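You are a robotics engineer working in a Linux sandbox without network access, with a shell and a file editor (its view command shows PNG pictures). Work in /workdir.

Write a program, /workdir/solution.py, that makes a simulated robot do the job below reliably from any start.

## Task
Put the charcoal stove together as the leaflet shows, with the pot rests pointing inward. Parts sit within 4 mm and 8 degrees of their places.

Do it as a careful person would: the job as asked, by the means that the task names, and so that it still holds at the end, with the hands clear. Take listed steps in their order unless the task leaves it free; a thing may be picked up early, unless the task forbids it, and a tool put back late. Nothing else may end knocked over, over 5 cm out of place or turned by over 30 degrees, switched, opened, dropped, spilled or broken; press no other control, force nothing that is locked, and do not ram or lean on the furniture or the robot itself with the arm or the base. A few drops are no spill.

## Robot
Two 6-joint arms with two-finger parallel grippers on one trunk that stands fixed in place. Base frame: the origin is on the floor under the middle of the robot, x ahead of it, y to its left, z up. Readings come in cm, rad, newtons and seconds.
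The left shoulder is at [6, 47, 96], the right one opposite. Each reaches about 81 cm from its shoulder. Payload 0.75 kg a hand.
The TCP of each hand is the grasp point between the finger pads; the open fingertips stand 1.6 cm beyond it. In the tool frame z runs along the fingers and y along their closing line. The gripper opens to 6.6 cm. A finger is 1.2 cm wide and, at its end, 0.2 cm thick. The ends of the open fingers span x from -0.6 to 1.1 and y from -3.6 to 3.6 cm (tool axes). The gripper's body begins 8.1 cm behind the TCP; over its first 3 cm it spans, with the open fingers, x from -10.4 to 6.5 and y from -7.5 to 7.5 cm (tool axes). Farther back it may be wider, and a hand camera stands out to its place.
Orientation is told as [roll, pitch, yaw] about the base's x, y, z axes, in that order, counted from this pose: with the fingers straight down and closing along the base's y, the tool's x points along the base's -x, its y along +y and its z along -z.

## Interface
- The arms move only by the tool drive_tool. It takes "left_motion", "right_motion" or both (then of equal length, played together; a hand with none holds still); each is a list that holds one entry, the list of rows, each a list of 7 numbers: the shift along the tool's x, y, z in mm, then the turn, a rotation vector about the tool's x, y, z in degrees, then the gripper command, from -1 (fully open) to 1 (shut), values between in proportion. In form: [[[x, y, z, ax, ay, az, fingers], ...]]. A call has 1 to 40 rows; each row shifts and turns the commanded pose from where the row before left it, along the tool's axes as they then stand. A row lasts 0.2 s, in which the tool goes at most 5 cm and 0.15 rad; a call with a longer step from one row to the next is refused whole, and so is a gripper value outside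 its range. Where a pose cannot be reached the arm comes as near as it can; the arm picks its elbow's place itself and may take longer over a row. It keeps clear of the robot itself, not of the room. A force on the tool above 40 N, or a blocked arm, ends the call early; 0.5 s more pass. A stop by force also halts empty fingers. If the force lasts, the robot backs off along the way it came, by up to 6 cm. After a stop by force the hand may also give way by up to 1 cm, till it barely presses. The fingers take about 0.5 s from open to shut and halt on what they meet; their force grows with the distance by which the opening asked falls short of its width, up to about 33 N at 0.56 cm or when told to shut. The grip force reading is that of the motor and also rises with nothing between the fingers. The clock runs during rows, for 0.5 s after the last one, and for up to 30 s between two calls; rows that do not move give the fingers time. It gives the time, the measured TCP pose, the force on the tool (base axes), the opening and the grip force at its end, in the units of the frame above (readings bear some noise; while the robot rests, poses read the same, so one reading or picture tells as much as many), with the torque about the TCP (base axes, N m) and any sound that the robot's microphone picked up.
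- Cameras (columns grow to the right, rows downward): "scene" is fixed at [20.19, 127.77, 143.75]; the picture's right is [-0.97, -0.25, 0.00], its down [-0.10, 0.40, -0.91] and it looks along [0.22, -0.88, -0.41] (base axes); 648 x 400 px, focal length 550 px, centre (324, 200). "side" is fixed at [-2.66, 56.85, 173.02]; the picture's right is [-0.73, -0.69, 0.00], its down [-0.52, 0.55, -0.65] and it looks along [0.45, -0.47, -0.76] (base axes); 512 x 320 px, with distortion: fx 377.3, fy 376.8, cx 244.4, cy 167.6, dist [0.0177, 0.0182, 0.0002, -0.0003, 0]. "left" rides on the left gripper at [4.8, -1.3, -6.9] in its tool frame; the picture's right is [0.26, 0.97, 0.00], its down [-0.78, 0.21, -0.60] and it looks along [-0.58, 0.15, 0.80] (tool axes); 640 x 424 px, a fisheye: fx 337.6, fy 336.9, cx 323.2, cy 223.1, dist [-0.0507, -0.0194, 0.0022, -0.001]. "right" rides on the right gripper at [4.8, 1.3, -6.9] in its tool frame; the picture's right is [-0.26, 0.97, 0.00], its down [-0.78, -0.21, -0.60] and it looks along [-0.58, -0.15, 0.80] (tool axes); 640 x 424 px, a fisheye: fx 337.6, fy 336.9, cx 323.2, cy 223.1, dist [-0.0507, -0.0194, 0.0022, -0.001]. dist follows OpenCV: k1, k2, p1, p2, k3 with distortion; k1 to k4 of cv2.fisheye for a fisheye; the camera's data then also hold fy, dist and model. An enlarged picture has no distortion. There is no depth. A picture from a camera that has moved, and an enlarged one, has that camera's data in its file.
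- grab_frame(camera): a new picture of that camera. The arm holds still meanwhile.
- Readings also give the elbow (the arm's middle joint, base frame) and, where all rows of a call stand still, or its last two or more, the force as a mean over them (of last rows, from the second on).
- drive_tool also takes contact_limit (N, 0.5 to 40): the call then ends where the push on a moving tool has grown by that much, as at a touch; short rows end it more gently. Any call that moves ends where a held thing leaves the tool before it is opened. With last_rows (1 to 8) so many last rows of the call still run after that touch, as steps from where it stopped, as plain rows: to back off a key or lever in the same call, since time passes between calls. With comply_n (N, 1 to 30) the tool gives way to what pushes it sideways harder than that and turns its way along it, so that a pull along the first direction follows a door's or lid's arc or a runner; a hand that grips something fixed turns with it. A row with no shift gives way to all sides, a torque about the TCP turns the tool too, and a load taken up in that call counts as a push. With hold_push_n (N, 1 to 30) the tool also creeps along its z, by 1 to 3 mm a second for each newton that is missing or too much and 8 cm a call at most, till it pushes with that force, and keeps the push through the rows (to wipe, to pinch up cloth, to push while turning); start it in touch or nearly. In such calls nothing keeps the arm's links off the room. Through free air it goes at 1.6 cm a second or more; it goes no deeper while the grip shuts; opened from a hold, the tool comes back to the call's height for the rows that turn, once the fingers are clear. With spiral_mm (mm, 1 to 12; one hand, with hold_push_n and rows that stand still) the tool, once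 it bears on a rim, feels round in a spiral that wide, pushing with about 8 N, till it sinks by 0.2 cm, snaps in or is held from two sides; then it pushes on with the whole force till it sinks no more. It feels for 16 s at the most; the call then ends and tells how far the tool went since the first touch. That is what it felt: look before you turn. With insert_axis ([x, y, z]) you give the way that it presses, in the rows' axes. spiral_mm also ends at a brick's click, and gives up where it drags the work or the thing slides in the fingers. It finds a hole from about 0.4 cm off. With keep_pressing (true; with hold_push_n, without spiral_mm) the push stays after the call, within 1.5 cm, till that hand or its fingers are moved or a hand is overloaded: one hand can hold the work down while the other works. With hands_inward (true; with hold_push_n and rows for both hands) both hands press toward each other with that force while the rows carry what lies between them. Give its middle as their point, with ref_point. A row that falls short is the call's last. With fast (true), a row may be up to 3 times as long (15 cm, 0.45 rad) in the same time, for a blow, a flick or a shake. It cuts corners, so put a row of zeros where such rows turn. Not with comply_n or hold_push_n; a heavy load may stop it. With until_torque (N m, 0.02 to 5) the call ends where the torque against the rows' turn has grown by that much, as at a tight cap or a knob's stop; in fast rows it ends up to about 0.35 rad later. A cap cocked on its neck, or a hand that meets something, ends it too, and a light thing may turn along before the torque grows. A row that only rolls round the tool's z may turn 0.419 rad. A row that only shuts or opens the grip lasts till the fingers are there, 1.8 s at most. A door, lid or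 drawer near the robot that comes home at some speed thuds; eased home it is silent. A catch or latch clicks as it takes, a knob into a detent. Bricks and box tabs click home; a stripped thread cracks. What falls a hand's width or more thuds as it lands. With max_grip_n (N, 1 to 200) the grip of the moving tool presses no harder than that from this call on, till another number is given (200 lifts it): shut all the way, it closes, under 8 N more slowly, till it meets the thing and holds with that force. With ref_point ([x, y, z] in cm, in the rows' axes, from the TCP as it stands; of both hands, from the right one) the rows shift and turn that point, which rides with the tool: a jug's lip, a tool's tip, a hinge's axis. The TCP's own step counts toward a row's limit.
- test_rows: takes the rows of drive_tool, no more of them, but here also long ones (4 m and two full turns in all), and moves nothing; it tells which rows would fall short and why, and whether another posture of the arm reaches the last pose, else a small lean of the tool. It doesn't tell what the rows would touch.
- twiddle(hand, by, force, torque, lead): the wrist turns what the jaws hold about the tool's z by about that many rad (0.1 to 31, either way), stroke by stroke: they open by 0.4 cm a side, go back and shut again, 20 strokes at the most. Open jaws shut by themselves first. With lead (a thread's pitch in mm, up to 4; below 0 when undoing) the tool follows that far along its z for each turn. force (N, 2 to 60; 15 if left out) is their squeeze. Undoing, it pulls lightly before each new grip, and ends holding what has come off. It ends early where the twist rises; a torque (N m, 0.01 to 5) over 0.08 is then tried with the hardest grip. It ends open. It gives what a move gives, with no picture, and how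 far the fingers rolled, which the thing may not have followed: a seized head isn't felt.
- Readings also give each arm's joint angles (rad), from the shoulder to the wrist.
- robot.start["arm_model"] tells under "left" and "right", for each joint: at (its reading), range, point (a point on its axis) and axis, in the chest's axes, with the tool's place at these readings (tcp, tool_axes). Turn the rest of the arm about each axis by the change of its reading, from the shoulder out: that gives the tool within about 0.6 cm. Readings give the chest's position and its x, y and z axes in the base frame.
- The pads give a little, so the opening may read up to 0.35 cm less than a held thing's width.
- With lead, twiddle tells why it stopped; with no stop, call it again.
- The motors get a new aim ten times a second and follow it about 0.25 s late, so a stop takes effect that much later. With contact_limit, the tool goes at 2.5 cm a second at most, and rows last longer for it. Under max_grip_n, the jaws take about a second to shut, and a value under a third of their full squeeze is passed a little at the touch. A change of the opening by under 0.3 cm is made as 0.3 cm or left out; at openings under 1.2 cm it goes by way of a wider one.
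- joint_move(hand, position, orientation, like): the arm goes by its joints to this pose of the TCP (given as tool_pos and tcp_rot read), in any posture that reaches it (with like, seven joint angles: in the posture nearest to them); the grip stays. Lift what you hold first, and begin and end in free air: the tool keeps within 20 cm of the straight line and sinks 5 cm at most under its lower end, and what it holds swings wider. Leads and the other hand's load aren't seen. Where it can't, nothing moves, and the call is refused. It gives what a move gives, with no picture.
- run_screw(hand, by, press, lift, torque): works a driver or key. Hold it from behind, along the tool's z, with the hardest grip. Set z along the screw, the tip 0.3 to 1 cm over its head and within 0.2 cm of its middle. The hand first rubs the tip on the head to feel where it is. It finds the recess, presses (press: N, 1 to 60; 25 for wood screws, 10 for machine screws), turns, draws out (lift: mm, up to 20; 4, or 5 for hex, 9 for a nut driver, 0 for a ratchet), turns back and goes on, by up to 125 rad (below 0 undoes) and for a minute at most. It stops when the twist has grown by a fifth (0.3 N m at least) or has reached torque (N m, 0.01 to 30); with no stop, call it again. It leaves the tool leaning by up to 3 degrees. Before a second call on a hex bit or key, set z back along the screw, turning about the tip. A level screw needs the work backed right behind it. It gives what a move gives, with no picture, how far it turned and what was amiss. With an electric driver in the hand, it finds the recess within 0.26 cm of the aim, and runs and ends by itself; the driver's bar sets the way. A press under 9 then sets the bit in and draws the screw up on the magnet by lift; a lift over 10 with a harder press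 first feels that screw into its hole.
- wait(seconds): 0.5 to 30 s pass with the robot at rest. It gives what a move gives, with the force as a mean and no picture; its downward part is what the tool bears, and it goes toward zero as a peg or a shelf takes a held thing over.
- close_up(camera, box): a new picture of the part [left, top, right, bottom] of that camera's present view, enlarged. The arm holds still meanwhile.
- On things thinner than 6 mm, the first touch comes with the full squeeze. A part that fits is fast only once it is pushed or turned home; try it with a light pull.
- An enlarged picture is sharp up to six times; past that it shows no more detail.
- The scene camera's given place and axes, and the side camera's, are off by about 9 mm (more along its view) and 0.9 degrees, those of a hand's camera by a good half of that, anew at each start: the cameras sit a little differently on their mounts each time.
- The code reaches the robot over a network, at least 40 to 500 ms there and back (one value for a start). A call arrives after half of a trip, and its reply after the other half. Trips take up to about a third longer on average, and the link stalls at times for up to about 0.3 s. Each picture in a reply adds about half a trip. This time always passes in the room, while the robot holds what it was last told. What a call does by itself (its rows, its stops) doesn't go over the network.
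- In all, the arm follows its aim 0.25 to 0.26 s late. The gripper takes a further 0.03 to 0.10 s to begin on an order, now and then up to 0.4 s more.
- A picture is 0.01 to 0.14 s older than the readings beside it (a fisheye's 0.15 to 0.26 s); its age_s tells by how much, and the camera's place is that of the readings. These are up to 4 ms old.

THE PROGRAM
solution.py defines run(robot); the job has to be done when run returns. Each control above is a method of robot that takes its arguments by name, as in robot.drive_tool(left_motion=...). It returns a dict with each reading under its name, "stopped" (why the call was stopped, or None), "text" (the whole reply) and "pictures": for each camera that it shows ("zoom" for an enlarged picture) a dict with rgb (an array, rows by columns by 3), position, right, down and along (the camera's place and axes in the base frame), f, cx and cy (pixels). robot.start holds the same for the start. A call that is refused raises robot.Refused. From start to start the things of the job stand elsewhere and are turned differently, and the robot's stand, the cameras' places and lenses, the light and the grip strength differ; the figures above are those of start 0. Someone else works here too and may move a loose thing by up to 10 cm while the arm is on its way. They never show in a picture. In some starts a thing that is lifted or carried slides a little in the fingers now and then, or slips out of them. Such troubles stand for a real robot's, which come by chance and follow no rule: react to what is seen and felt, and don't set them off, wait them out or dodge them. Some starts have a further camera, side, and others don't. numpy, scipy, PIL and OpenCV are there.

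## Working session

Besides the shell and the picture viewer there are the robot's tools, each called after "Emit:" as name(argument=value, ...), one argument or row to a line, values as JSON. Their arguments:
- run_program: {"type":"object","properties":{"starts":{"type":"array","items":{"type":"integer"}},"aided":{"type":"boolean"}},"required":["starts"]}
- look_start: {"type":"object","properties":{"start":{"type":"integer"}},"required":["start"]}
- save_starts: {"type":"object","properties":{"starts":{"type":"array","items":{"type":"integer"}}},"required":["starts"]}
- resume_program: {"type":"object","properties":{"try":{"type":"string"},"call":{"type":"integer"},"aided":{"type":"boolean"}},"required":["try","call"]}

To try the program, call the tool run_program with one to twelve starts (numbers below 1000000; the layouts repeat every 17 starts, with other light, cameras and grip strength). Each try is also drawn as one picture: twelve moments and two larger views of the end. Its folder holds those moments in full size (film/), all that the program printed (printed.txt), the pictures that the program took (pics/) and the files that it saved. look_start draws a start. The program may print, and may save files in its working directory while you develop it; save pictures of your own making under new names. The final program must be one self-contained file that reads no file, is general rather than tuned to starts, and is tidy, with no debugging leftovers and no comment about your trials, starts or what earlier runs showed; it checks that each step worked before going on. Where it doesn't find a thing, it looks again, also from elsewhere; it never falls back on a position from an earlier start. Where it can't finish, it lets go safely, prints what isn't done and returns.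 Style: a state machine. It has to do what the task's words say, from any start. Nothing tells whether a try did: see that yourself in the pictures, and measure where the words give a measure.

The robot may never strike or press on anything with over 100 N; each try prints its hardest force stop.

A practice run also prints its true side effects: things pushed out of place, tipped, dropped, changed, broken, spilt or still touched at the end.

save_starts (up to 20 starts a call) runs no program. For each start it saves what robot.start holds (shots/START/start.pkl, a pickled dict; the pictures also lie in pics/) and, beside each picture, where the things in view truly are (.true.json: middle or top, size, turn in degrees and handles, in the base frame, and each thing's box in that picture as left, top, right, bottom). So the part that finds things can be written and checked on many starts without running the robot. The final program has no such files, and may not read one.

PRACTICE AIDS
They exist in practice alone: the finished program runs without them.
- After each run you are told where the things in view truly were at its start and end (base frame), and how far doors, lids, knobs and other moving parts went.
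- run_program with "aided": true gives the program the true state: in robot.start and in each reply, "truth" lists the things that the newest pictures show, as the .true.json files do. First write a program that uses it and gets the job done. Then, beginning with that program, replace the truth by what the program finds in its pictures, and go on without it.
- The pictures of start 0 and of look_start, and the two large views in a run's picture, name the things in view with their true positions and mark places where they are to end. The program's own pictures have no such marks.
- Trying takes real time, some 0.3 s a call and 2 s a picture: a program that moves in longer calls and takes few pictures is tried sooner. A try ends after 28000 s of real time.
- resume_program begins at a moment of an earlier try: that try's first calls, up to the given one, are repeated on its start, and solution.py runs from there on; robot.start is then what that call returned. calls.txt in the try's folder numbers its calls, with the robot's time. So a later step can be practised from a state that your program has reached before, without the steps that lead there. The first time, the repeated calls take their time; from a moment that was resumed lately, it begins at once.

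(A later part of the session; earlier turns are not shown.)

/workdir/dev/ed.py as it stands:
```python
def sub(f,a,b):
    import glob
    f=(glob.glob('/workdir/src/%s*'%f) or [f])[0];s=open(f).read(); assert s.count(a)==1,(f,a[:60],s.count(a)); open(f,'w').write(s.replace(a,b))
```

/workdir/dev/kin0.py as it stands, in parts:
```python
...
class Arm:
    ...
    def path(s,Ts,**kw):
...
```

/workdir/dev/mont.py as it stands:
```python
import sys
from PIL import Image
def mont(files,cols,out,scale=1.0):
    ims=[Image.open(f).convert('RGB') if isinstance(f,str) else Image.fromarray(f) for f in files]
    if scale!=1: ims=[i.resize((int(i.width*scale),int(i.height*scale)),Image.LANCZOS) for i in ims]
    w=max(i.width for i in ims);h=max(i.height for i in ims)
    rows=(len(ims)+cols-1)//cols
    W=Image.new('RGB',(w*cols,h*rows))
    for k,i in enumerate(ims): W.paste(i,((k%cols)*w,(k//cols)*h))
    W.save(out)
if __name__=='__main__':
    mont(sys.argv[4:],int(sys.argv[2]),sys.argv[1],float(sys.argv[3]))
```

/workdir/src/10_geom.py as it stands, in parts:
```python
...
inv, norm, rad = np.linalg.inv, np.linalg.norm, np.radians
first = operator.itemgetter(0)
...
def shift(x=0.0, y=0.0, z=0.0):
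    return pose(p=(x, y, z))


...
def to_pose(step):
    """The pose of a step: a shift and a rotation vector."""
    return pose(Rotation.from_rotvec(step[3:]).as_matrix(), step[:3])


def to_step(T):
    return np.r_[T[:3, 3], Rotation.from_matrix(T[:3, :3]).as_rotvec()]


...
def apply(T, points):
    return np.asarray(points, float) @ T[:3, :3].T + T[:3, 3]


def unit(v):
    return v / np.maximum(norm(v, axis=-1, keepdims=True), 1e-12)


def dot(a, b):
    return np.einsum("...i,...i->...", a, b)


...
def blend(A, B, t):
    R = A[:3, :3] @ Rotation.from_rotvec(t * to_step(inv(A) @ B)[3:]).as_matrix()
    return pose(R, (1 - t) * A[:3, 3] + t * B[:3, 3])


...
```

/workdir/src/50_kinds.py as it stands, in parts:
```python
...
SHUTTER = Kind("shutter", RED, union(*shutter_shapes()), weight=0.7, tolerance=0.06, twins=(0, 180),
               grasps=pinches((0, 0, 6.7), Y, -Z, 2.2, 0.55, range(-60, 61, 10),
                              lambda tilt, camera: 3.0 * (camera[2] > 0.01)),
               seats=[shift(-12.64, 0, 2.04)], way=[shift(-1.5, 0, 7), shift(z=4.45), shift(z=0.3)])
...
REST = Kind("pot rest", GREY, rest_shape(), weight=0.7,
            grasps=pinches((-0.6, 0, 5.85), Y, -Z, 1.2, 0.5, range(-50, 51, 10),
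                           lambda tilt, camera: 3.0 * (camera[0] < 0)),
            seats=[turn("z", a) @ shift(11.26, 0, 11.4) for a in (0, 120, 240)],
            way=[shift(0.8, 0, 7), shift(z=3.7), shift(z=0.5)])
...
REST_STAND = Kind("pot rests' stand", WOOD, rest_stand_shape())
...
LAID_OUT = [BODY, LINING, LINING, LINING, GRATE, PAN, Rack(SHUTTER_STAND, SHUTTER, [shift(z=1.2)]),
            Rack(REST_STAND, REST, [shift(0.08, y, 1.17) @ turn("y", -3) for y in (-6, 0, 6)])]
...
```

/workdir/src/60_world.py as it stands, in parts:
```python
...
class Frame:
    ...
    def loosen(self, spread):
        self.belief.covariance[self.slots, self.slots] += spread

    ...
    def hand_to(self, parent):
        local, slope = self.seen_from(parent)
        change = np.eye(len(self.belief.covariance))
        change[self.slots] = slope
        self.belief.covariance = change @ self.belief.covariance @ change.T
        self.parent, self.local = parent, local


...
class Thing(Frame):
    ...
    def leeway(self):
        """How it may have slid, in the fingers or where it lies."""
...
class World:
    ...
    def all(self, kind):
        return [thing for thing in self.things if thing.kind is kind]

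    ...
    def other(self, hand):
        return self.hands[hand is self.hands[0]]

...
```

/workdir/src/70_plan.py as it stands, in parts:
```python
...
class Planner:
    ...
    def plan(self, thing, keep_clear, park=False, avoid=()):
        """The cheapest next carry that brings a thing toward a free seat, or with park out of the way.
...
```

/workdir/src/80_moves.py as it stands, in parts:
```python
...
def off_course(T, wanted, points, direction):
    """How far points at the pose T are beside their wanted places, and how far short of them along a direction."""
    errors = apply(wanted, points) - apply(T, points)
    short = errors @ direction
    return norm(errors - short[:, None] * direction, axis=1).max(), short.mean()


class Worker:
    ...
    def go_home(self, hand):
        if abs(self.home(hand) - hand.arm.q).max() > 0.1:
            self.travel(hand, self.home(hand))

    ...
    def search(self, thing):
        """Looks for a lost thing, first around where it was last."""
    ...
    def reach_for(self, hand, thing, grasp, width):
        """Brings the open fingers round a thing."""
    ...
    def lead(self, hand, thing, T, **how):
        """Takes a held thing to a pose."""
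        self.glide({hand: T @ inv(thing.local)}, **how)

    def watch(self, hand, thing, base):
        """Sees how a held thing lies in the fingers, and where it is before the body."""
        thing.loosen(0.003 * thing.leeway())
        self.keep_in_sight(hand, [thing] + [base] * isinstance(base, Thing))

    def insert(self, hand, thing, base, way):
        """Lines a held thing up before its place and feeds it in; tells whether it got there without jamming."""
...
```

```bash
cd /workdir; ls runs; grep -H "see" runs/01[2-6]*/log.txt | awk '{ if ($0 ~ /\[[0-9.]+ +[0-9.]+ *\] \[/) print }' | python3 -c "
import sys,re
for l in sys.stdin:
    m=re.search(r'\[([0-9.]+) +([0-9.]+) *\] \[',l)
    a,b=float(m[1]),float(m[2])
    if b>max(a+0.05,0.48): print(l.strip().replace('runs/','').replace('/log.txt','')[:170])
" | head -70
```

```text
002_start0
003_start1
004_start1
005_start1
006_start0
006_start1
006_start15
006_start3
006_start4
006_start7
006_start9
007_start15
007_start3
007_start6
007_start7
007_start9
008_start4
009_start22
009_start3
009_start5
010_start0
010_start1
010_start10
010_start15
010_start5
010_start8
011_start1
012_start1
012_start4
013_start1
013_start13
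013_start4
013_start9
014_start1
014_start3
014_start4
014_start9
015_start1
016_start1
017_start4
018_start4
018_start9
012_start1:62 108s    see r ash pan True [0.61 0.67] [-0.01 -0.00 -0.01|-0.0 0.1 -0.0] grip[0.34 -0.01 -0.38|-0.3 0.5 0.0]
012_start1:64 111s    see r ash pan True [0.59 0.66] [-0.01 -0.00 -0.03|0.0 0.3 -0.0] grip[0.35 -0.01 -0.39|-0.3 0.8 0.0]
012_start1:66 113s    see r ash pan True [0.53 0.62] [-0.35 -0.08 -0.51|-0.6 8.0 -1.2] grip[0.49 0.07 -0.95|0.5 8.8 1.1]
012_start4:46 98s    see r ash pan True [0.51 0.66] [-0.02 -0.02 -0.57|0.5 4.3 0.1] grip[0.05 -0.01 -0.18|-0.9 4.5 -0.2]
012_start4:62 119s    see r ash pan True [0.62 0.68] [-0.00 -0.00 -0.01|0.0 0.1 -0.0] grip[0.06 -0.01 -0.18|-1.0 5.2 -0.1]
012_start4:66 125s    see r ash pan True [0.29 0.57] [-0.45 -0.16 -0.47|-0.5 7.5 -1.7] grip[0.27 0.05 -0.76|-0.1 12.7 1.5]
012_start4:68 127s    see r ash pan True [0.35 0.7 ] [-0.05 -0.13 -0.30|-0.5 2.6 -1.2] grip[0.28 0.08 -0.81|0.6 15.3 2.5]
012_start4:70 130s    see r ash pan True [0.46 0.69] [-0.01 -0.12 -0.23|-0.9 1.8 -1.0] grip[0.28 0.09 -0.81|1.7 17.1 3.1]
012_start4:103 188s    see r body True [0.59 0.72] [-0.20 -0.01 0.04|-0.0 -0.5 -0.0]
013_start1:14 22s    see l body True [0.61 0.67] [0.02 -0.00 0.03|0.0 -0.1 -0.0]
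013_start1:64 110s    see r ash pan True [0.61 0.68] [0.00 -0.00 -0.01|0.0 0.1 -0.0] grip[0.19 -0.00 -0.31|-0.7 1.1 -0.4]
013_start1:66 112s    see r ash pan True [0.62 0.69] [-0.00 -0.01 -0.01|0.0 0.1 -0.0] grip[0.19 -0.00 -0.31|-0.7 1.1 -0.4]
013_start1:68 114s    see r ash pan True [0.59 0.66] [0.00 -0.00 -0.01|0.0 0.1 0.0] grip[0.19 -0.00 -0.31|-0.7 1.2 -0.4]
013_start1:74 120s    see r ash pan True [0.25 0.54] [-0.34 -0.09 -0.28|-0.8 6.4 -1.3] grip[0.34 0.07 -0.90|0.3 7.7 0.7]
013_start1:76 126s    see r ash pan True [0.51 0.68] [0.27 0.11 0.36|0.8 -6.4 1.3] grip[0.21 0.02 -0.35|-0.7 1.3 -0.3]
013_start1:92 142s    see r ash pan True [0.35 0.57] [-0.34 -0.13 -0.49|-0.8 7.6 -1.5] grip[0.34 0.07 -0.86|0.4 9.3 1.0]
013_start1:94 147s    see r ash pan True [0.52 0.69] [0.28 0.13 0.36|0.6 -6.0 1.4] grip[0.20 0.01 -0.35|-0.5 3.3 -0.2]
013_start1:110 162s    see r ash pan True [0.61 0.69] [-0.37 -0.15 -0.48|-0.8 7.5 -1.6] grip[0.34 0.06 -0.87|0.6 11.0 1.2]
013_start1:112 166s    see r ash pan True [0.53 0.71] [0.33 0.12 0.20|0.0 -4.9 1.2] grip[0.18 0.01 -0.34|0.3 6.1 0.1]
013_start1:124 178s    see r ash pan True [0.65 0.72] [0.00 -0.00 -0.02|0.0 0.1 0.0] grip[0.18 -0.01 -0.32|0.4 6.4 -0.1]
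013_start1:146 198s    see r ash pan True [0.34 0.57] [-0.40 -0.11 -0.41|-0.5 6.9 -1.4] grip[0.34 0.06 -0.87|1.2 14.1 1.2]
013_start1:148 200s    see r ash pan True [0.36 0.72] [-0.04 -0.16 -0.47|-0.6 3.7 -1.3] grip[0.34 0.08 -0.90|2.1 17.8 2.4]
013_start13:58 102s    see r ash pan True [0.59 0.66] [-0.37 -0.40 -0.51|-1.9 8.2 -3.5] grip[0.38 0.08 -0.82|2.3 8.5 2.8]
013_start13:60 105s    see r ash pan True [0.58 0.68] [0.27 0.35 0.53|1.8 -7.6 3.0] grip[0.22 0.02 -0.27|0.0 0.9 0.2]
013_start13:72 118s    see r ash pan True [0.6  0.67] [-0.36 -0.37 -0.51|-2.0 8.0 -3.2] grip[0.37 0.07 -0.81|2.5 9.0 2.9]
013_start13:74 122s    see r ash pan True [0.56 0.69] [0.27 0.37 0.52|1.9 -7.5 3.1] grip[0.22 0.02 -0.26|0.0 1.5 0.3]
013_start13:86 135s    see r ash pan True [0.59 0.68] [-0.38 -0.23 -0.49|-1.6 7.9 -2.4] grip[0.37 0.10 -0.82|2.0 9.5 2.3]
013_start13:88 139s    see r ash pan True [0.58 0.69] [0.29 0.22 0.46|1.2 -7.0 2.1] grip[0.22 0.02 -0.28|0.4 2.5 0.4]
013_start13:98 150s    see r ash pan True [0.62 0.68] [-0.00 -0.01 -0.01|0.0 0.0 -0.0] grip[0.22 0.00 -0.25|0.4 2.6 0.3]
013_start13:100 152s    see r ash pan True [0.59 0.66] [-0.00 -0.01 -0.02|0.0 0.1 -0.0] grip[0.22 0.00 -0.25|0.4 2.7 0.4]
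013_start13:102 154s    see r ash pan True [0.54 0.67] [-0.35 -0.16 -0.48|-0.9 7.6 -1.8] grip[0.36 0.09 -0.80|1.6 10.3 2.0]
013_start4:60 118s    see r ash pan True [0.61 0.68] [-0.00 -0.00 -0.01|0.0 0.1 -0.0] grip[0.26 -0.01 -0.25|-0.4 0.9 0.2]
013_start4:64 124s    see r ash pan True [0.44 0.57] [-0.14 -0.11 -0.29|-0.6 5.1 -1.4] grip[0.28 0.05 -0.63|0.5 5.9 1.5]
013_start4:66 126s    see r ash pan True [0.33 0.69] [-0.23 -0.11 -0.50|-0.8 4.9 -0.9] grip[0.42 0.08 -0.81|1.4 10.8 2.2]
013_start4:76 138s    see r ash pan True [0.46 0.71] [-0.06 -0.17 -0.32|-0.6 2.6 -1.3] grip[0.44 0.10 -0.90|3.2 16.0 3.7]
013_start4:95 180s    see r shutter True [0.32 0.73] [-0.40 -0.09 -0.58|0.2 5.6 -0.3] grip[0.16 -0.03 0.46|-0.4 -6.7 -0.0]
013_start9:5 4s    see l pot rests' stand True [0.41 0.5 ] [-0.34 -0.46 -0.68|-0.1 1.2 -1.1]
014_start1:62 105s    see r ash pan True [0.59 0.68] [-0.36 -0.16 -0.52|-1.1 8.1 -1.7] grip[0.25 0.08 -0.75|1.0 8.2 1.0]
014_start1:64 109s    see r ash pan True [0.54 0.7 ] [0.30 0.15 0.34|1.1 -6.2 1.5] grip[0.09 0.01 -0.20|-0.4 2.0 -0.2]
014_start1:74 119s    see r ash pan True [0.62 0.68] [0.00 -0.01 -0.01|0.0 0.1 -0.0] grip[0.10 -0.00 -0.19|-0.3 2.2 -0.2]
014_start1:76 121s    see r ash pan True [0.61 0.69] [-0.36 -0.40 -0.46|-1.8 7.4 -3.4] grip[0.25 0.06 -0.73|2.1 9.6 2.8]
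014_start1:309 455s    see r pot rest True [0.45 0.62] [-0.13 0.09 -0.09|2.5 2.3 -0.1]
014_start1:315 460s    see r pot rest True [0.56 0.67] [-0.00 0.03 -0.02|1.0 -0.1 0.0]
014_start1:326 475s    see r pot rest True [0.51 0.65] [0.33 -0.09 0.06|-1.1 -4.7 -0.7] grip[0.15 -0.04 -0.13|-3.3 12.3 1.1]
014_start1:332 480s    see r pot rest True [0.59 0.65] [-0.01 -0.00 0.00|-0.0 0.1 0.0] grip[0.15 -0.04 -0.15|-3.0 11.4 1.0]
014_start1:340 488s    see r pot rest True [0.57 0.65] [0.32 -0.09 0.11|-1.5 -3.9 -0.5] grip[0.23 -0.01 -0.40|-4.4 14.7 1.4]
014_start1:352 499s    see r body True [0.59 0.67] [-0.01 -0.03 0.02|-0.0 0.0 0.0]
014_start1:368 514s    see r pot rest True [0.54 0.6 ] [0.00 0.00 0.00|0.0 -0.1 0.0] grip[0.22 -0.02 -0.47|-3.7 16.9 1.1]
014_start3:8 15s    see l pot rests' stand True [0.47 0.59] [0.21 -0.08 0.00|-0.0 0.0 1.3]
014_start3:53 117s    see r grate True [0.45 0.7 ] [-0.01 -0.00 -0.38|0.8 -0.2 -0.1] grip[0.20 -0.01 0.45|0.1 -0.8 0.3]
014_start4:60 117s    see r ash pan True [0.6  0.68] [-0.39 -0.13 -0.50|-0.7 7.9 -1.4] grip[0.28 0.06 -0.77|0.5 8.3 1.1]
014_start4:62 121s    see r ash pan True [0.55 0.68] [0.31 0.13 0.55|0.7 -7.7 1.4] grip[0.09 0.00 -0.23|-0.4 0.6 -0.2]
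014_start4:76 139s    see r ash pan True [0.61 0.69] [-0.39 -0.12 -0.50|-0.7 7.8 -1.4] grip[0.27 0.06 -0.76|0.4 8.4 1.1]
014_start4:78 143s    see r ash pan True [0.54 0.68] [0.30 0.13 0.53|0.8 -7.5 1.4] grip[0.09 0.01 -0.23|-0.6 0.9 -0.1]
014_start4:90 158s    see r ash pan True [0.6  0.69] [-0.40 -0.37 -0.46|-1.5 7.5 -3.2] grip[0.28 0.05 -0.78|1.5 8.7 2.7]
014_start4:92 163s    see r ash pan True [0.56 0.69] [0.32 0.31 0.42|1.1 -6.7 2.5] grip[0.09 0.01 -0.23|-0.1 2.0 0.4]
014_start4:102 176s    see r ash pan True [0.62 0.7 ] [-0.40 -0.14 -0.45|-0.7 7.4 -1.5] grip[0.28 0.06 -0.77|0.8 9.6 1.8]
014_start4:129 229s    see r shutter True [0.5 0.8] [-0.01 -0.02 -0.26|-0.6 -0.4 0.1] grip[0.15 -0.01 0.05|-0.4 -0.8 0.1]
014_start9:57 132s    see r ash pan True [0.57 0.63] [-0.00 -0.00 -0.03|0.0 0.2 -0.0] grip[0.44 -0.01 -0.21|-0.4 0.3 -0.1]
014_start9:61 138s    see r ash pan True [0.55 0.66] [-0.36 -0.11 -0.48|-0.5 7.5 -1.2] grip[0.61 0.04 -0.75|0.3 8.0 1.0]
014_start9:63 143s    see r ash pan True [0.53 0.71] [0.30 0.12 0.31|0.3 -5.7 1.2] grip[0.44 0.00 -0.24|-0.2 2.3 -0.1]
014_start9:75 161s    see r ash pan True [0.6  0.66] [-0.00 -0.01 -0.02|-0.0 0.1 -0.0] grip[0.44 -0.01 -0.23|-0.2 2.9 -0.0]
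014_start9:79 166s    see r ash pan True [0.59 0.67] [-0.38 -0.10 -0.44|-0.6 7.2 -1.2] grip[0.62 0.05 -0.78|0.6 10.2 1.1]
014_start9:81 172s    see r ash pan True [0.55 0.72] [0.34 0.13 0.28|0.5 -5.4 1.3] grip[0.43 0.00 -0.25|-0.2 4.7 -0.1]
014_start9:99 197s    see r ash pan True [0.58 0.67] [-0.41 -0.10 -0.42|-0.4 7.0 -1.3] grip[0.61 0.06 -0.79|0.7 12.4 1.1]
014_start9:101 202s    see r ash pan True [0.55 0.7 ] [0.37 0.11 0.30|0.2 -5.6 1.2] grip[0.42 0.00 -0.25|0.2 6.8 0.0]
014_start9:121 230s    see r ash pan True [0.6  0.66] [-0.00 -0.00 -0.01|-0.0 0.1 -0.0] grip[0.43 -0.01 -0.25|0.3 7.6 -0.1]
014_start9:125 235s    see r ash pan True [0.36 0.65] [-0.42 -0.08 -0.40|-0.5 6.6 -1.1] grip[0.61 0.06 -0.81|1.1 14.3 0.8]
015_start1:354 508s    see l body True [0.56 0.78] [-0.08 -0.02 0.01|0.1 -0.2 -2.0]
```

```bash
cd /workdir; cat dev/lib.py dev/show.py dev/p_plan.py; grep -h "CHECK\|STATE\|Trouble" runs/014_start1/log.txt | cut -c1-150
```

```text
"""loads src/*.py for offline use"""
import sys,pickle,glob,json,time,os
for _f in sorted(glob.glob('/workdir/src/*.py')): exec(compile(open(_f).read(),_f,'exec'))
sys.path.insert(0,'/workdir/dev')
from mont import mont
np.set_printoptions(precision=2,suppress=True,linewidth=200)
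NONE=np.zeros((0,3,3))
def bright(v,sc=1): return cv2.resize((255*(v.rgb/255)**.65).astype(np.uint8),None,fx=sc,fy=sc,interpolation=cv2.INTER_CUBIC)
def draw(im,v,sh,T,screens=NONE,col=(0,255,0)):
    sc=im.shape[0]/v.rgb.shape[0]
    for u,w in np.rint((Trace(v,sh,T,screens,3000).pixels+.5)*sc-.5).astype(int):
        if 0<=w<im.shape[0] and 0<=u<im.shape[1]: im[w,u]=col
    return im
def truth(s):
    out={}
    for f in glob.glob(f'/workdir/shots/{s}/pics/*.true.json'):
        for t in json.load(open(f))['things']: out[tuple(t['centre'])]=t
    return list(out.values())
def unpack(p):
    return {**p,'rgb':cv2.imdecode(p['rgb'],1)} if p['rgb'].ndim<3 else p
def records(run):
    out={}
    with open(f'/workdir/runs/{run}/views.pkl','rb') as f:
        for _ in range(100000):
            try: r=pickle.load(f)
            except Exception: break
            out.setdefault(r[0],{})[r[1]]=r[2:]
    return out
def kind_of(name,rack=False): return [k for k in [*LAID_OUT,*LEAFLET,SHUTTER_STAND,REST_STAND] if k.name==name and isinstance(k,Rack)==rack][0]
def view_of(rec):
    v=View(unpack(rec['pic'][0]),rec['pic'][1]);h,op,cam=rec['before'][:3]
    v.cover(apply(inv(cam),fingers_shape(round(op,1)).triangles),4);return v
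def load_state(run,n):
    class U(pickle.Unpickler):
        def persistent_load(s,i): return eval(i)
    name,d=U(open(f'/workdir/runs/{run}/state_{n}.pkl','rb')).load();J=Job.__new__(Job);J.__dict__.update(d);return name,J
def moves(run):
    out=[]
    with open(f'/workdir/runs/{run}/moves.pkl','rb') as f:
        for _ in range(100000):
            try: out.append(pickle.load(f))
            except Exception: break
    return out
_st0=pickle.load(open('/workdir/shots/0/start.pkl','rb'));ARMS={n:Arm(n,_st0) for n in('right','left')}
"""show.py run cols scale n[:x0,y0,x1,y1][b|c|r] ...   (b: before, c: colours, r: raw)"""
from lib import *
import re
run,cols,sc=sys.argv[1],int(sys.argv[2]),float(sys.argv[3]);R=records(run);ims=[]
for a in sys.argv[4:]:
    if '_' in a: R=records(a);continue
    n,crop,mode=re.match(r'(\d+)(?::([\d,]+))?(\w*)',a).groups();n=max(k for k in R if k<=int(n) and 'pic' in R[k]);rec=R[n];v=view_of(rec)
    h,op,cam,T,things=rec['before' if mode=='b' or 'after' not in rec else 'after'];im=bright(v,sc)
    if mode=='c': im=cv2.resize(np.array([[200,180,120],[90,90,255],[255,0,0]],np.uint8)[v.colours]*~v.covered[...,None],None,fx=sc,fy=sc)
    elif mode!='r':
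        tri=[apply(T,kind_of(k,r).shape.triangles) for k,r,T in things]
        for i,(k,r,T) in enumerate(things): draw(im,v,kind_of(k,r).shape,T,np.concatenate([NONE]+tri[:i]+tri[i+1:]),(0,255,0) if k=='body' else (0,255,255))
    if crop: x0,y0,x1,y1=(int(int(c)*sc) for c in crop.split(','));im=im[y0:y1,x0:x1].copy()
    cv2.putText(im,f'{n} {h[0]}',(4,16),0,.55,(255,255,0),1);ims.append(im)
mont(ims,cols,'/workdir/pics/a.png')
import os;os.environ['OPENBLAS_NUM_THREADS']='1'
from lib import *
def true_world(s):
    class R: start=pickle.load(open(f'/workdir/shots/{s}/start.pkl','rb'))
    rig=Rig(R);W=World(R,rig.arms);W.bench.local=shift(z=74);W.things=[]
    def add(k,T): x=Thing(k,W.bench);x.local=T;x.lost=False;W.things.insert(0 if k is BODY else 99,x)
    tr=truth(s)
    for t in tr:
        n=t['name'];P=shift(*t['centre'][:2]);y=t.get('yaw',t.get('turn',t.get('yaw_deg',0)))
        if n=='stove body': add(BODY,P@shift(.5))
        if n=='clay lining': add(LINING,P@turn('z',y)@shift(-6.8))
        if n=='cast grate': add(GRATE,P@turn('z',y+90))
        if n=='ash pan': add(PAN,P@turn('z',y+90))
        if n=='air shutter': add(SHUTTER,P@shift(z=1.2));add(SHUTTER_STAND,P)
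        if n=='pot rest': add(REST,P@shift(2.6,0,1.17))
    add(REST_STAND,shift(*np.mean([x.local[:2,3] for x in W.all(REST)],0)))
    S=W.SEARCHED;W.off_bench=S[(S[:,0]<W.body.pose[0,3]-29)|(S[:,0]>70)]
    W.fence=ConvexHull(np.r_[footprint(placed(W.known())),[h.arm.shoulder[:2] for h in W.hands]]).equations
    return W
if __name__=='__main__':
  for s in map(int,sys.argv[1:]):
    W=true_world(s);P=Planner(W);out=[];t=time.time()
    def do(p):
        x=p.thing;out.append(f"{x.kind.name[-5:-2]}{p.hand.name[0].upper()}{'' if p.seat is not None else '*'}{p.cost:.0f}")
        if p.seat is None: x.local=p.way[-1]
        else: x.parent,x.local,x.seat=W.body,x.kind.seats[p.seat],p.seat
    way=way_to_station(P,[GRATE,LINING,REST]);sw=[(BODY,T) for T in way];co=[(PAN,W.body.pose@PAN.seats[0]@T) for T in PAN.way]
    for k in LEAFLET:
        kc=(co if k is PAN else [])+(sw if k in(PAN,SHUTTER,GRATE) else [])
        if k in(PAN,GRATE):
            for x in in_the_way(W,co if k is PAN else sw):
                if x.kind is not PAN: do(P.plan(x,kc,True))
        if k is GRATE: W.body.local=shift(z=-74)@way[-1];kc=[];out.append('B(%.0f,%.0f,%.0f)'%(*way[-1][:2,3],yaw_of(way[-1])))
        for _ in range(9):
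            ps=[p for p in(P.plan(x,kc) for x in W.loose(k)) if p]
            if not ps: break
            do(min(ps,key=lambda p:p.cost))
        if W.loose(k): out.append('FAIL'+str([(x.middle.round()[:2],round(yaw_of(x.pose))) for x in W.loose(k)]))
    print(s,*out,'%.0fs'%(time.time()-t),flush=True)
0 0s STATE survey (0 real 0 cpu)
32 66s STATE choose (90 real 15 cpu)
32 66s STATE pick (91 real 17 cpu) ash pan right seat 0 cost 5.3 at [ 35.  -10.5  75.3] tilt 10 [-9.1  0.   2.4]
46 86s STATE put (116 real 18 cpu)
88 134s STATE check (205 real 22 cpu)
91 138s CHECK ash pan 0 [0.06 -0.15 0.04|-0.9 5.0 1.3]
91 138s STATE choose (210 real 22 cpu)
91 138s STATE pick (210 real 22 cpu) shutter right seat 0 cost 0.3 at [ 37.7 -34.7  79. ] tilt 20 [0.  0.  7.8]
101 155s STATE put (230 real 23 cpu)
129 188s STATE check (287 real 24 cpu)
132 191s CHECK shutter 0 [-0.04 0.10 0.11|0.4 0.1 -0.3]
132 191s STATE choose (291 real 25 cpu)
132 191s STATE move_body (291 real 25 cpu)
162 250s STATE choose (370 real 27 cpu)
162 250s STATE pick (370 real 27 cpu) grate left seat 0 cost 0.4 at [32.4 17.  75.2] tilt 20 [ 0.  -0.   2.9]
175 270s STATE put (395 real 28 cpu)
187 286s STATE check (420 real 29 cpu)
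190 290s CHECK grate 0 [-0.11 0.01 -0.22|1.0 1.0 -0.4]
190 290s STATE choose (424 real 29 cpu)
190 290s STATE pick (424 real 29 cpu) lining left seat 0 cost 0.9 at [36.1 50.8 77.9] tilt 21 [ 9.5 -0.4  7.7]
200 305s STATE put (443 real 30 cpu)
216 328s STATE check (482 real 31 cpu)
219 332s CHECK lining 0 [0.22 0.08 0.25|-2.2 0.5 -0.7]
219 332s STATE choose (487 real 31 cpu)
219 332s STATE pick (487 real 31 cpu) lining left seat 1 cost 2.9 at [51.2 23.2 77.9] tilt 36 [ 9.5 -0.2  7.7]
233 348s STATE put (508 real 32 cpu)
259 378s STATE check (561 real 35 cpu)
262 383s CHECK lining 1 [-0.07 -0.23 0.13|0.3 0.1 0.6]
262 383s STATE choose (565 real 35 cpu)
262 383s STATE pick (565 real 35 cpu) lining left seat 2 cost 9.5 at [54.9 43.3 77.9] tilt 36 [7.1 6.2 7.7]
274 401s STATE put (586 real 36 cpu)
298 429s STATE check (637 real 38 cpu)
301 436s CHECK lining 2 [-0.12 -0.09 0.07|-0.1 -0.4 -1.7]
301 436s STATE choose (644 real 38 cpu)
301 436s STATE pick (644 real 38 cpu) pot rest right seat 2 cost 0.0 at [ 53.9 -23.3  78.3] tilt 3 [-1.  0.  7.]
320 466s STATE put (679 real 40 cpu)
384 528s STATE recover (907 real 50 cpu)
```

```bash
cd /workdir; cat > /tmp/e.py <<'EOF'
import sys; sys.path.insert(0,'dev')
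from ed import sub
sub('50','''        downs = [-Z]
        for face, plane in zip(hull.points[hull.simplices], hull.equations):
            down = plane[:3]
            if np.linalg.lstsq(face.T, down, rcond=None)[0].min() > -1e-6 and (np.array(downs) @ down).max() < 0.96:
                downs.append(down)
        lies = []
        for down in downs:
''','''        downs, lies = [], []
        for *down, depth in sorted(hull.equations, key=lambda plane: -plane[3]):
            tipped = unit(down + 0.25 * unit(np.cross(down, self.points - centre)))
            if (hull.points[hull.vertices] @ tipped.T).max(0).min() > -depth and all(dot(down, d) < 0.96 for d in downs):
                downs.append(down)
        for down in sorted(downs, key=lambda down: down[2]):
''')
sub('50','"""The poses in which it can lie on a level top with its middle over the origin; upright comes first."""','"""The poses in which it can lie on a level top with its middle over the origin, the most upright first."""')
sub('50','seats=[shift(-5.6, 0, 2.04)], way=[shift(-16.5, 0, 2.5), shift(-15.2, 0, 0.6), shift(0, 0, 0.3)])','seats=[shift(-5.6, 0, 2.2)], way=[shift(-16.5, 0, 2.4), shift(-15.2, 0, 0.55), shift(0, 0, 0.15)])')
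sub('50','seats=[shift(-12.64, 0, 2.04)], way=[shift(-1.5, 0, 7), shift(z=4.45), shift(z=0.3)])','seats=[shift(-12.54, 0, 2.2)], way=[shift(-1.5, 0, 7), shift(z=4.3), shift(z=0.3)])')
sub('50','seats=[shift(z=7.97)], way=[shift(z=9), shift(z=1.3), shift(z=0.0)])','seats=[shift(z=8.05)], way=[shift(z=9), shift(z=1.2), shift(z=0.0)])')
sub('50','shift(z=8.57)','shift(z=8.61)')
sub('50','shift(11.26, 0, 11.4)','shift(11.26, 0, 11.55)')
sub('50','shift(z=3.7), shift(z=0.5)]','shift(z=3.5), shift(z=0.3)]')
sub('50','-bar[:3, 2], 0.68, 1.0','-bar[:3, 2], 0.6, 1.0')
sub('60','if better > max(worth + 0.07, 0.5):','if better > max(worth + (0.13 if thing.parent is hand else 0.07), 0.5):')
sub('60','''        self.kind, self.seat, self.lost = kind, None, True
''','''        self.kind, self.seat, self.lost, self.doubtful = kind, None, True, False
''')
sub('70','''        spots = world.SEARCHED[(world.SEARCHED[:, 0] < 62) & (KDTree(world.off_bench).query(world.SEARCHED)[0] > 5)]
''','''        spots = world.SEARCHED[abs(world.SEARCHED[:, 0] - 47) < 15]
        spots = spots[KDTree(world.off_bench).query(spots)[0] > 5]
''')
sub('80','''    def insert(self, hand, thing, base, way):
        """Lines a held thing up before its place and feeds it in; tells whether it got there without jamming."""
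        kind, (entry, end) = thing.kind, way[-2:]
        travel = apply(end, kind.middle) - apply(entry, kind.middle)
        depth = apply(entry, kind.points) @ unit(travel)
        front = kind.points[depth > depth.max() - 1]

        def go(T, free):
            self.lead(hand, thing, base.pose @ T, speed=4, free=free)
            self.watch(hand, thing, base)
            return off_course(inv(base.pose) @ thing.pose, T, front, unit(travel))

        go(shift(*-0.6 * unit(travel)) @ entry, True)
        for _ in range(8):
            beside, short = go(entry, True)
            if beside < (kind.tolerance if isinstance(base, Thing) else 1) and abs(short) < 0.3:
                break
        for done in np.linspace(min(1.0 / norm(travel), 1), 1, int(np.ceil(norm(travel) / 2.2 + 0.3))):
            for _ in range(3):
                beside, short = go(blend(entry, end, done), False)
                if short > 0.4 or short < 0.2 and beside < 0.2 + 2 * kind.tolerance:
                    break
            if short > 0.4:
                return False
        return True
''','''    def insert(self, hand, thing, base, way, farther):
        """Lines a held thing up before its place and feeds it in; tells whether it got there without jamming.

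        It aims farther from the camera by some cm, since the distance is what a picture tells least well.
        """
        kind, (entry, end) = thing.kind, way[-2:]
        travel = apply(end, kind.middle) - apply(entry, kind.middle)
        along, depth = unit(travel), apply(entry, kind.points) @ unit(travel)
        front = kind.points[depth > depth.max() - 1]
        sight = apply(entry, front.mean(0)) - (inv(base.pose) @ hand.camera.pose)[:3, 3]
        entry = shift(*farther * unit(sight - along * (sight @ along))) @ entry

        def go(T, beyond, free):
            self.lead(hand, thing, base.pose @ shift(*beyond * along) @ T, speed=4, free=free)
            self.watch(hand, thing, base)
            return off_course(inv(base.pose) @ thing.pose, T, front, along)

        go(entry, -0.6, True)
        for _ in range(8):
            beside, short = go(entry, 0, True)
            if beside < (kind.tolerance if isinstance(base, Thing) else 1) and abs(short) < 0.3:
                break
        for done in np.linspace(min(1.0 / norm(travel), 1), 1, int(np.ceil(norm(travel) / 2.2 + 0.55))):
            push = 0.0
            for _ in range(3):
                beside, short = go(blend(entry, end, done), push, False)
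                if push + short > 0.85 or short < 0.2 and beside < 0.2 + 2 * kind.tolerance:
                    break
                push = np.clip(push + short, 0, 1 - short)
            if short > 0.4:
                return False
        return True
''')
sub('90','''        thing.hand_to(hand)
        thing.loosen(0.3 * thing.leeway())
''','''        thing.hand_to(hand)
        thing.local = to_pose(to_step(thing.local @ grasp) * (1, 0, 1, 0, 1, 0)) @ inv(grasp)
        thing.loosen(0.3 * thing.leeway())
''')
sub('90','''        thing, hand = self.plan.thing, self.plan.hand
        self.go_home(self.world.other(hand))
        self.reach_for(hand, thing, self.plan.grasp, self.plan.width)
''','''        thing, hand, grasp = self.plan.thing, self.plan.hand, self.plan.grasp
        self.go_home(self.world.other(hand))
        self.reach_for(hand, thing, grasp, self.plan.width)
''')
sub('90','"""Takes the planned thing up."""','"""Takes the planned thing up; the fingers centre and square it as they shut."""')
sub('90','''        for _ in range(4):
            if self.insert(hand, thing, base, way):''','''        for farther in (0, -0.12, 0.12, 0, -0.25, 0.25):
            if self.insert(hand, thing, base, way, farther):''')
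EOF
python3 /tmp/e.py; cd dev; timeout 100 python3 -c "
from lib import *
for k in [*LAID_OUT,SHUTTER,REST,REST_STAND]:
    t=time.time();L=k.lies;print(k.name,[tuple((-T[2,:3]).round(2).tolist()) for T in L],round(time.time()-t,2))
"
```

```text
body [(-0.0, -0.0, -1.0), (0.8, -0.61, -0.01), (0.8, 0.61, -0.01), (-0.95, -0.0, 0.31), (0.0, -0.0, 1.0)] 0.04
lining [(-0.0, -0.0, -1.0), (0.94, -0.06, -0.34), (-0.98, -0.0, 0.21), (0.0, -0.0, 1.0)] 0.01
lining [(-0.0, -0.0, -1.0), (0.94, -0.06, -0.34), (-0.98, -0.0, 0.21), (0.0, -0.0, 1.0)] 0.0
lining [(-0.0, -0.0, -1.0), (0.94, -0.06, -0.34), (-0.98, -0.0, 0.21), (0.0, -0.0, 1.0)] 0.0
grate [(-0.0, -0.0, -1.0), (0.0, -0.0, 1.0)] 0.01
ash pan [(-0.0, -0.0, -1.0), (-0.0, 1.0, -0.0), (-0.0, -1.0, -0.0), (0.0, -0.0, 1.0)] 0.01
shutter's stand [(-0.0, -0.0, -1.0), (-0.98, -0.0, 0.2), (0.98, -0.0, 0.2), (-0.0, 0.97, 0.22), (-0.0, -0.97, 0.22)] 0.0
pot rests' stand [(-0.0, -0.0, -1.0), (-0.87, -0.0, -0.5), (0.95, -0.0, 0.32), (-0.02, 0.88, 0.47), (-0.02, -0.88, 0.47), (-0.05, -0.0, 1.0)] 0.0
shutter [(1.0, -0.0, -0.1), (-1.0, -0.0, -0.1), (-0.0, 0.44, 0.9), (-0.0, -0.44, 0.9), (0.0, -0.0, 1.0)] 0.0
pot rest [(-0.7, -0.0, -0.71), (-0.0, 1.0, -0.02), (-0.0, -1.0, -0.02), (1.0, -0.0, -0.0), (0.0, -0.0, 1.0)] 0.0
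pot rests' stand [(-0.0, -0.0, -1.0), (0.95, -0.0, 0.33), (-0.95, -0.0, 0.33), (0.0, -0.0, 1.0)] 0.0
```

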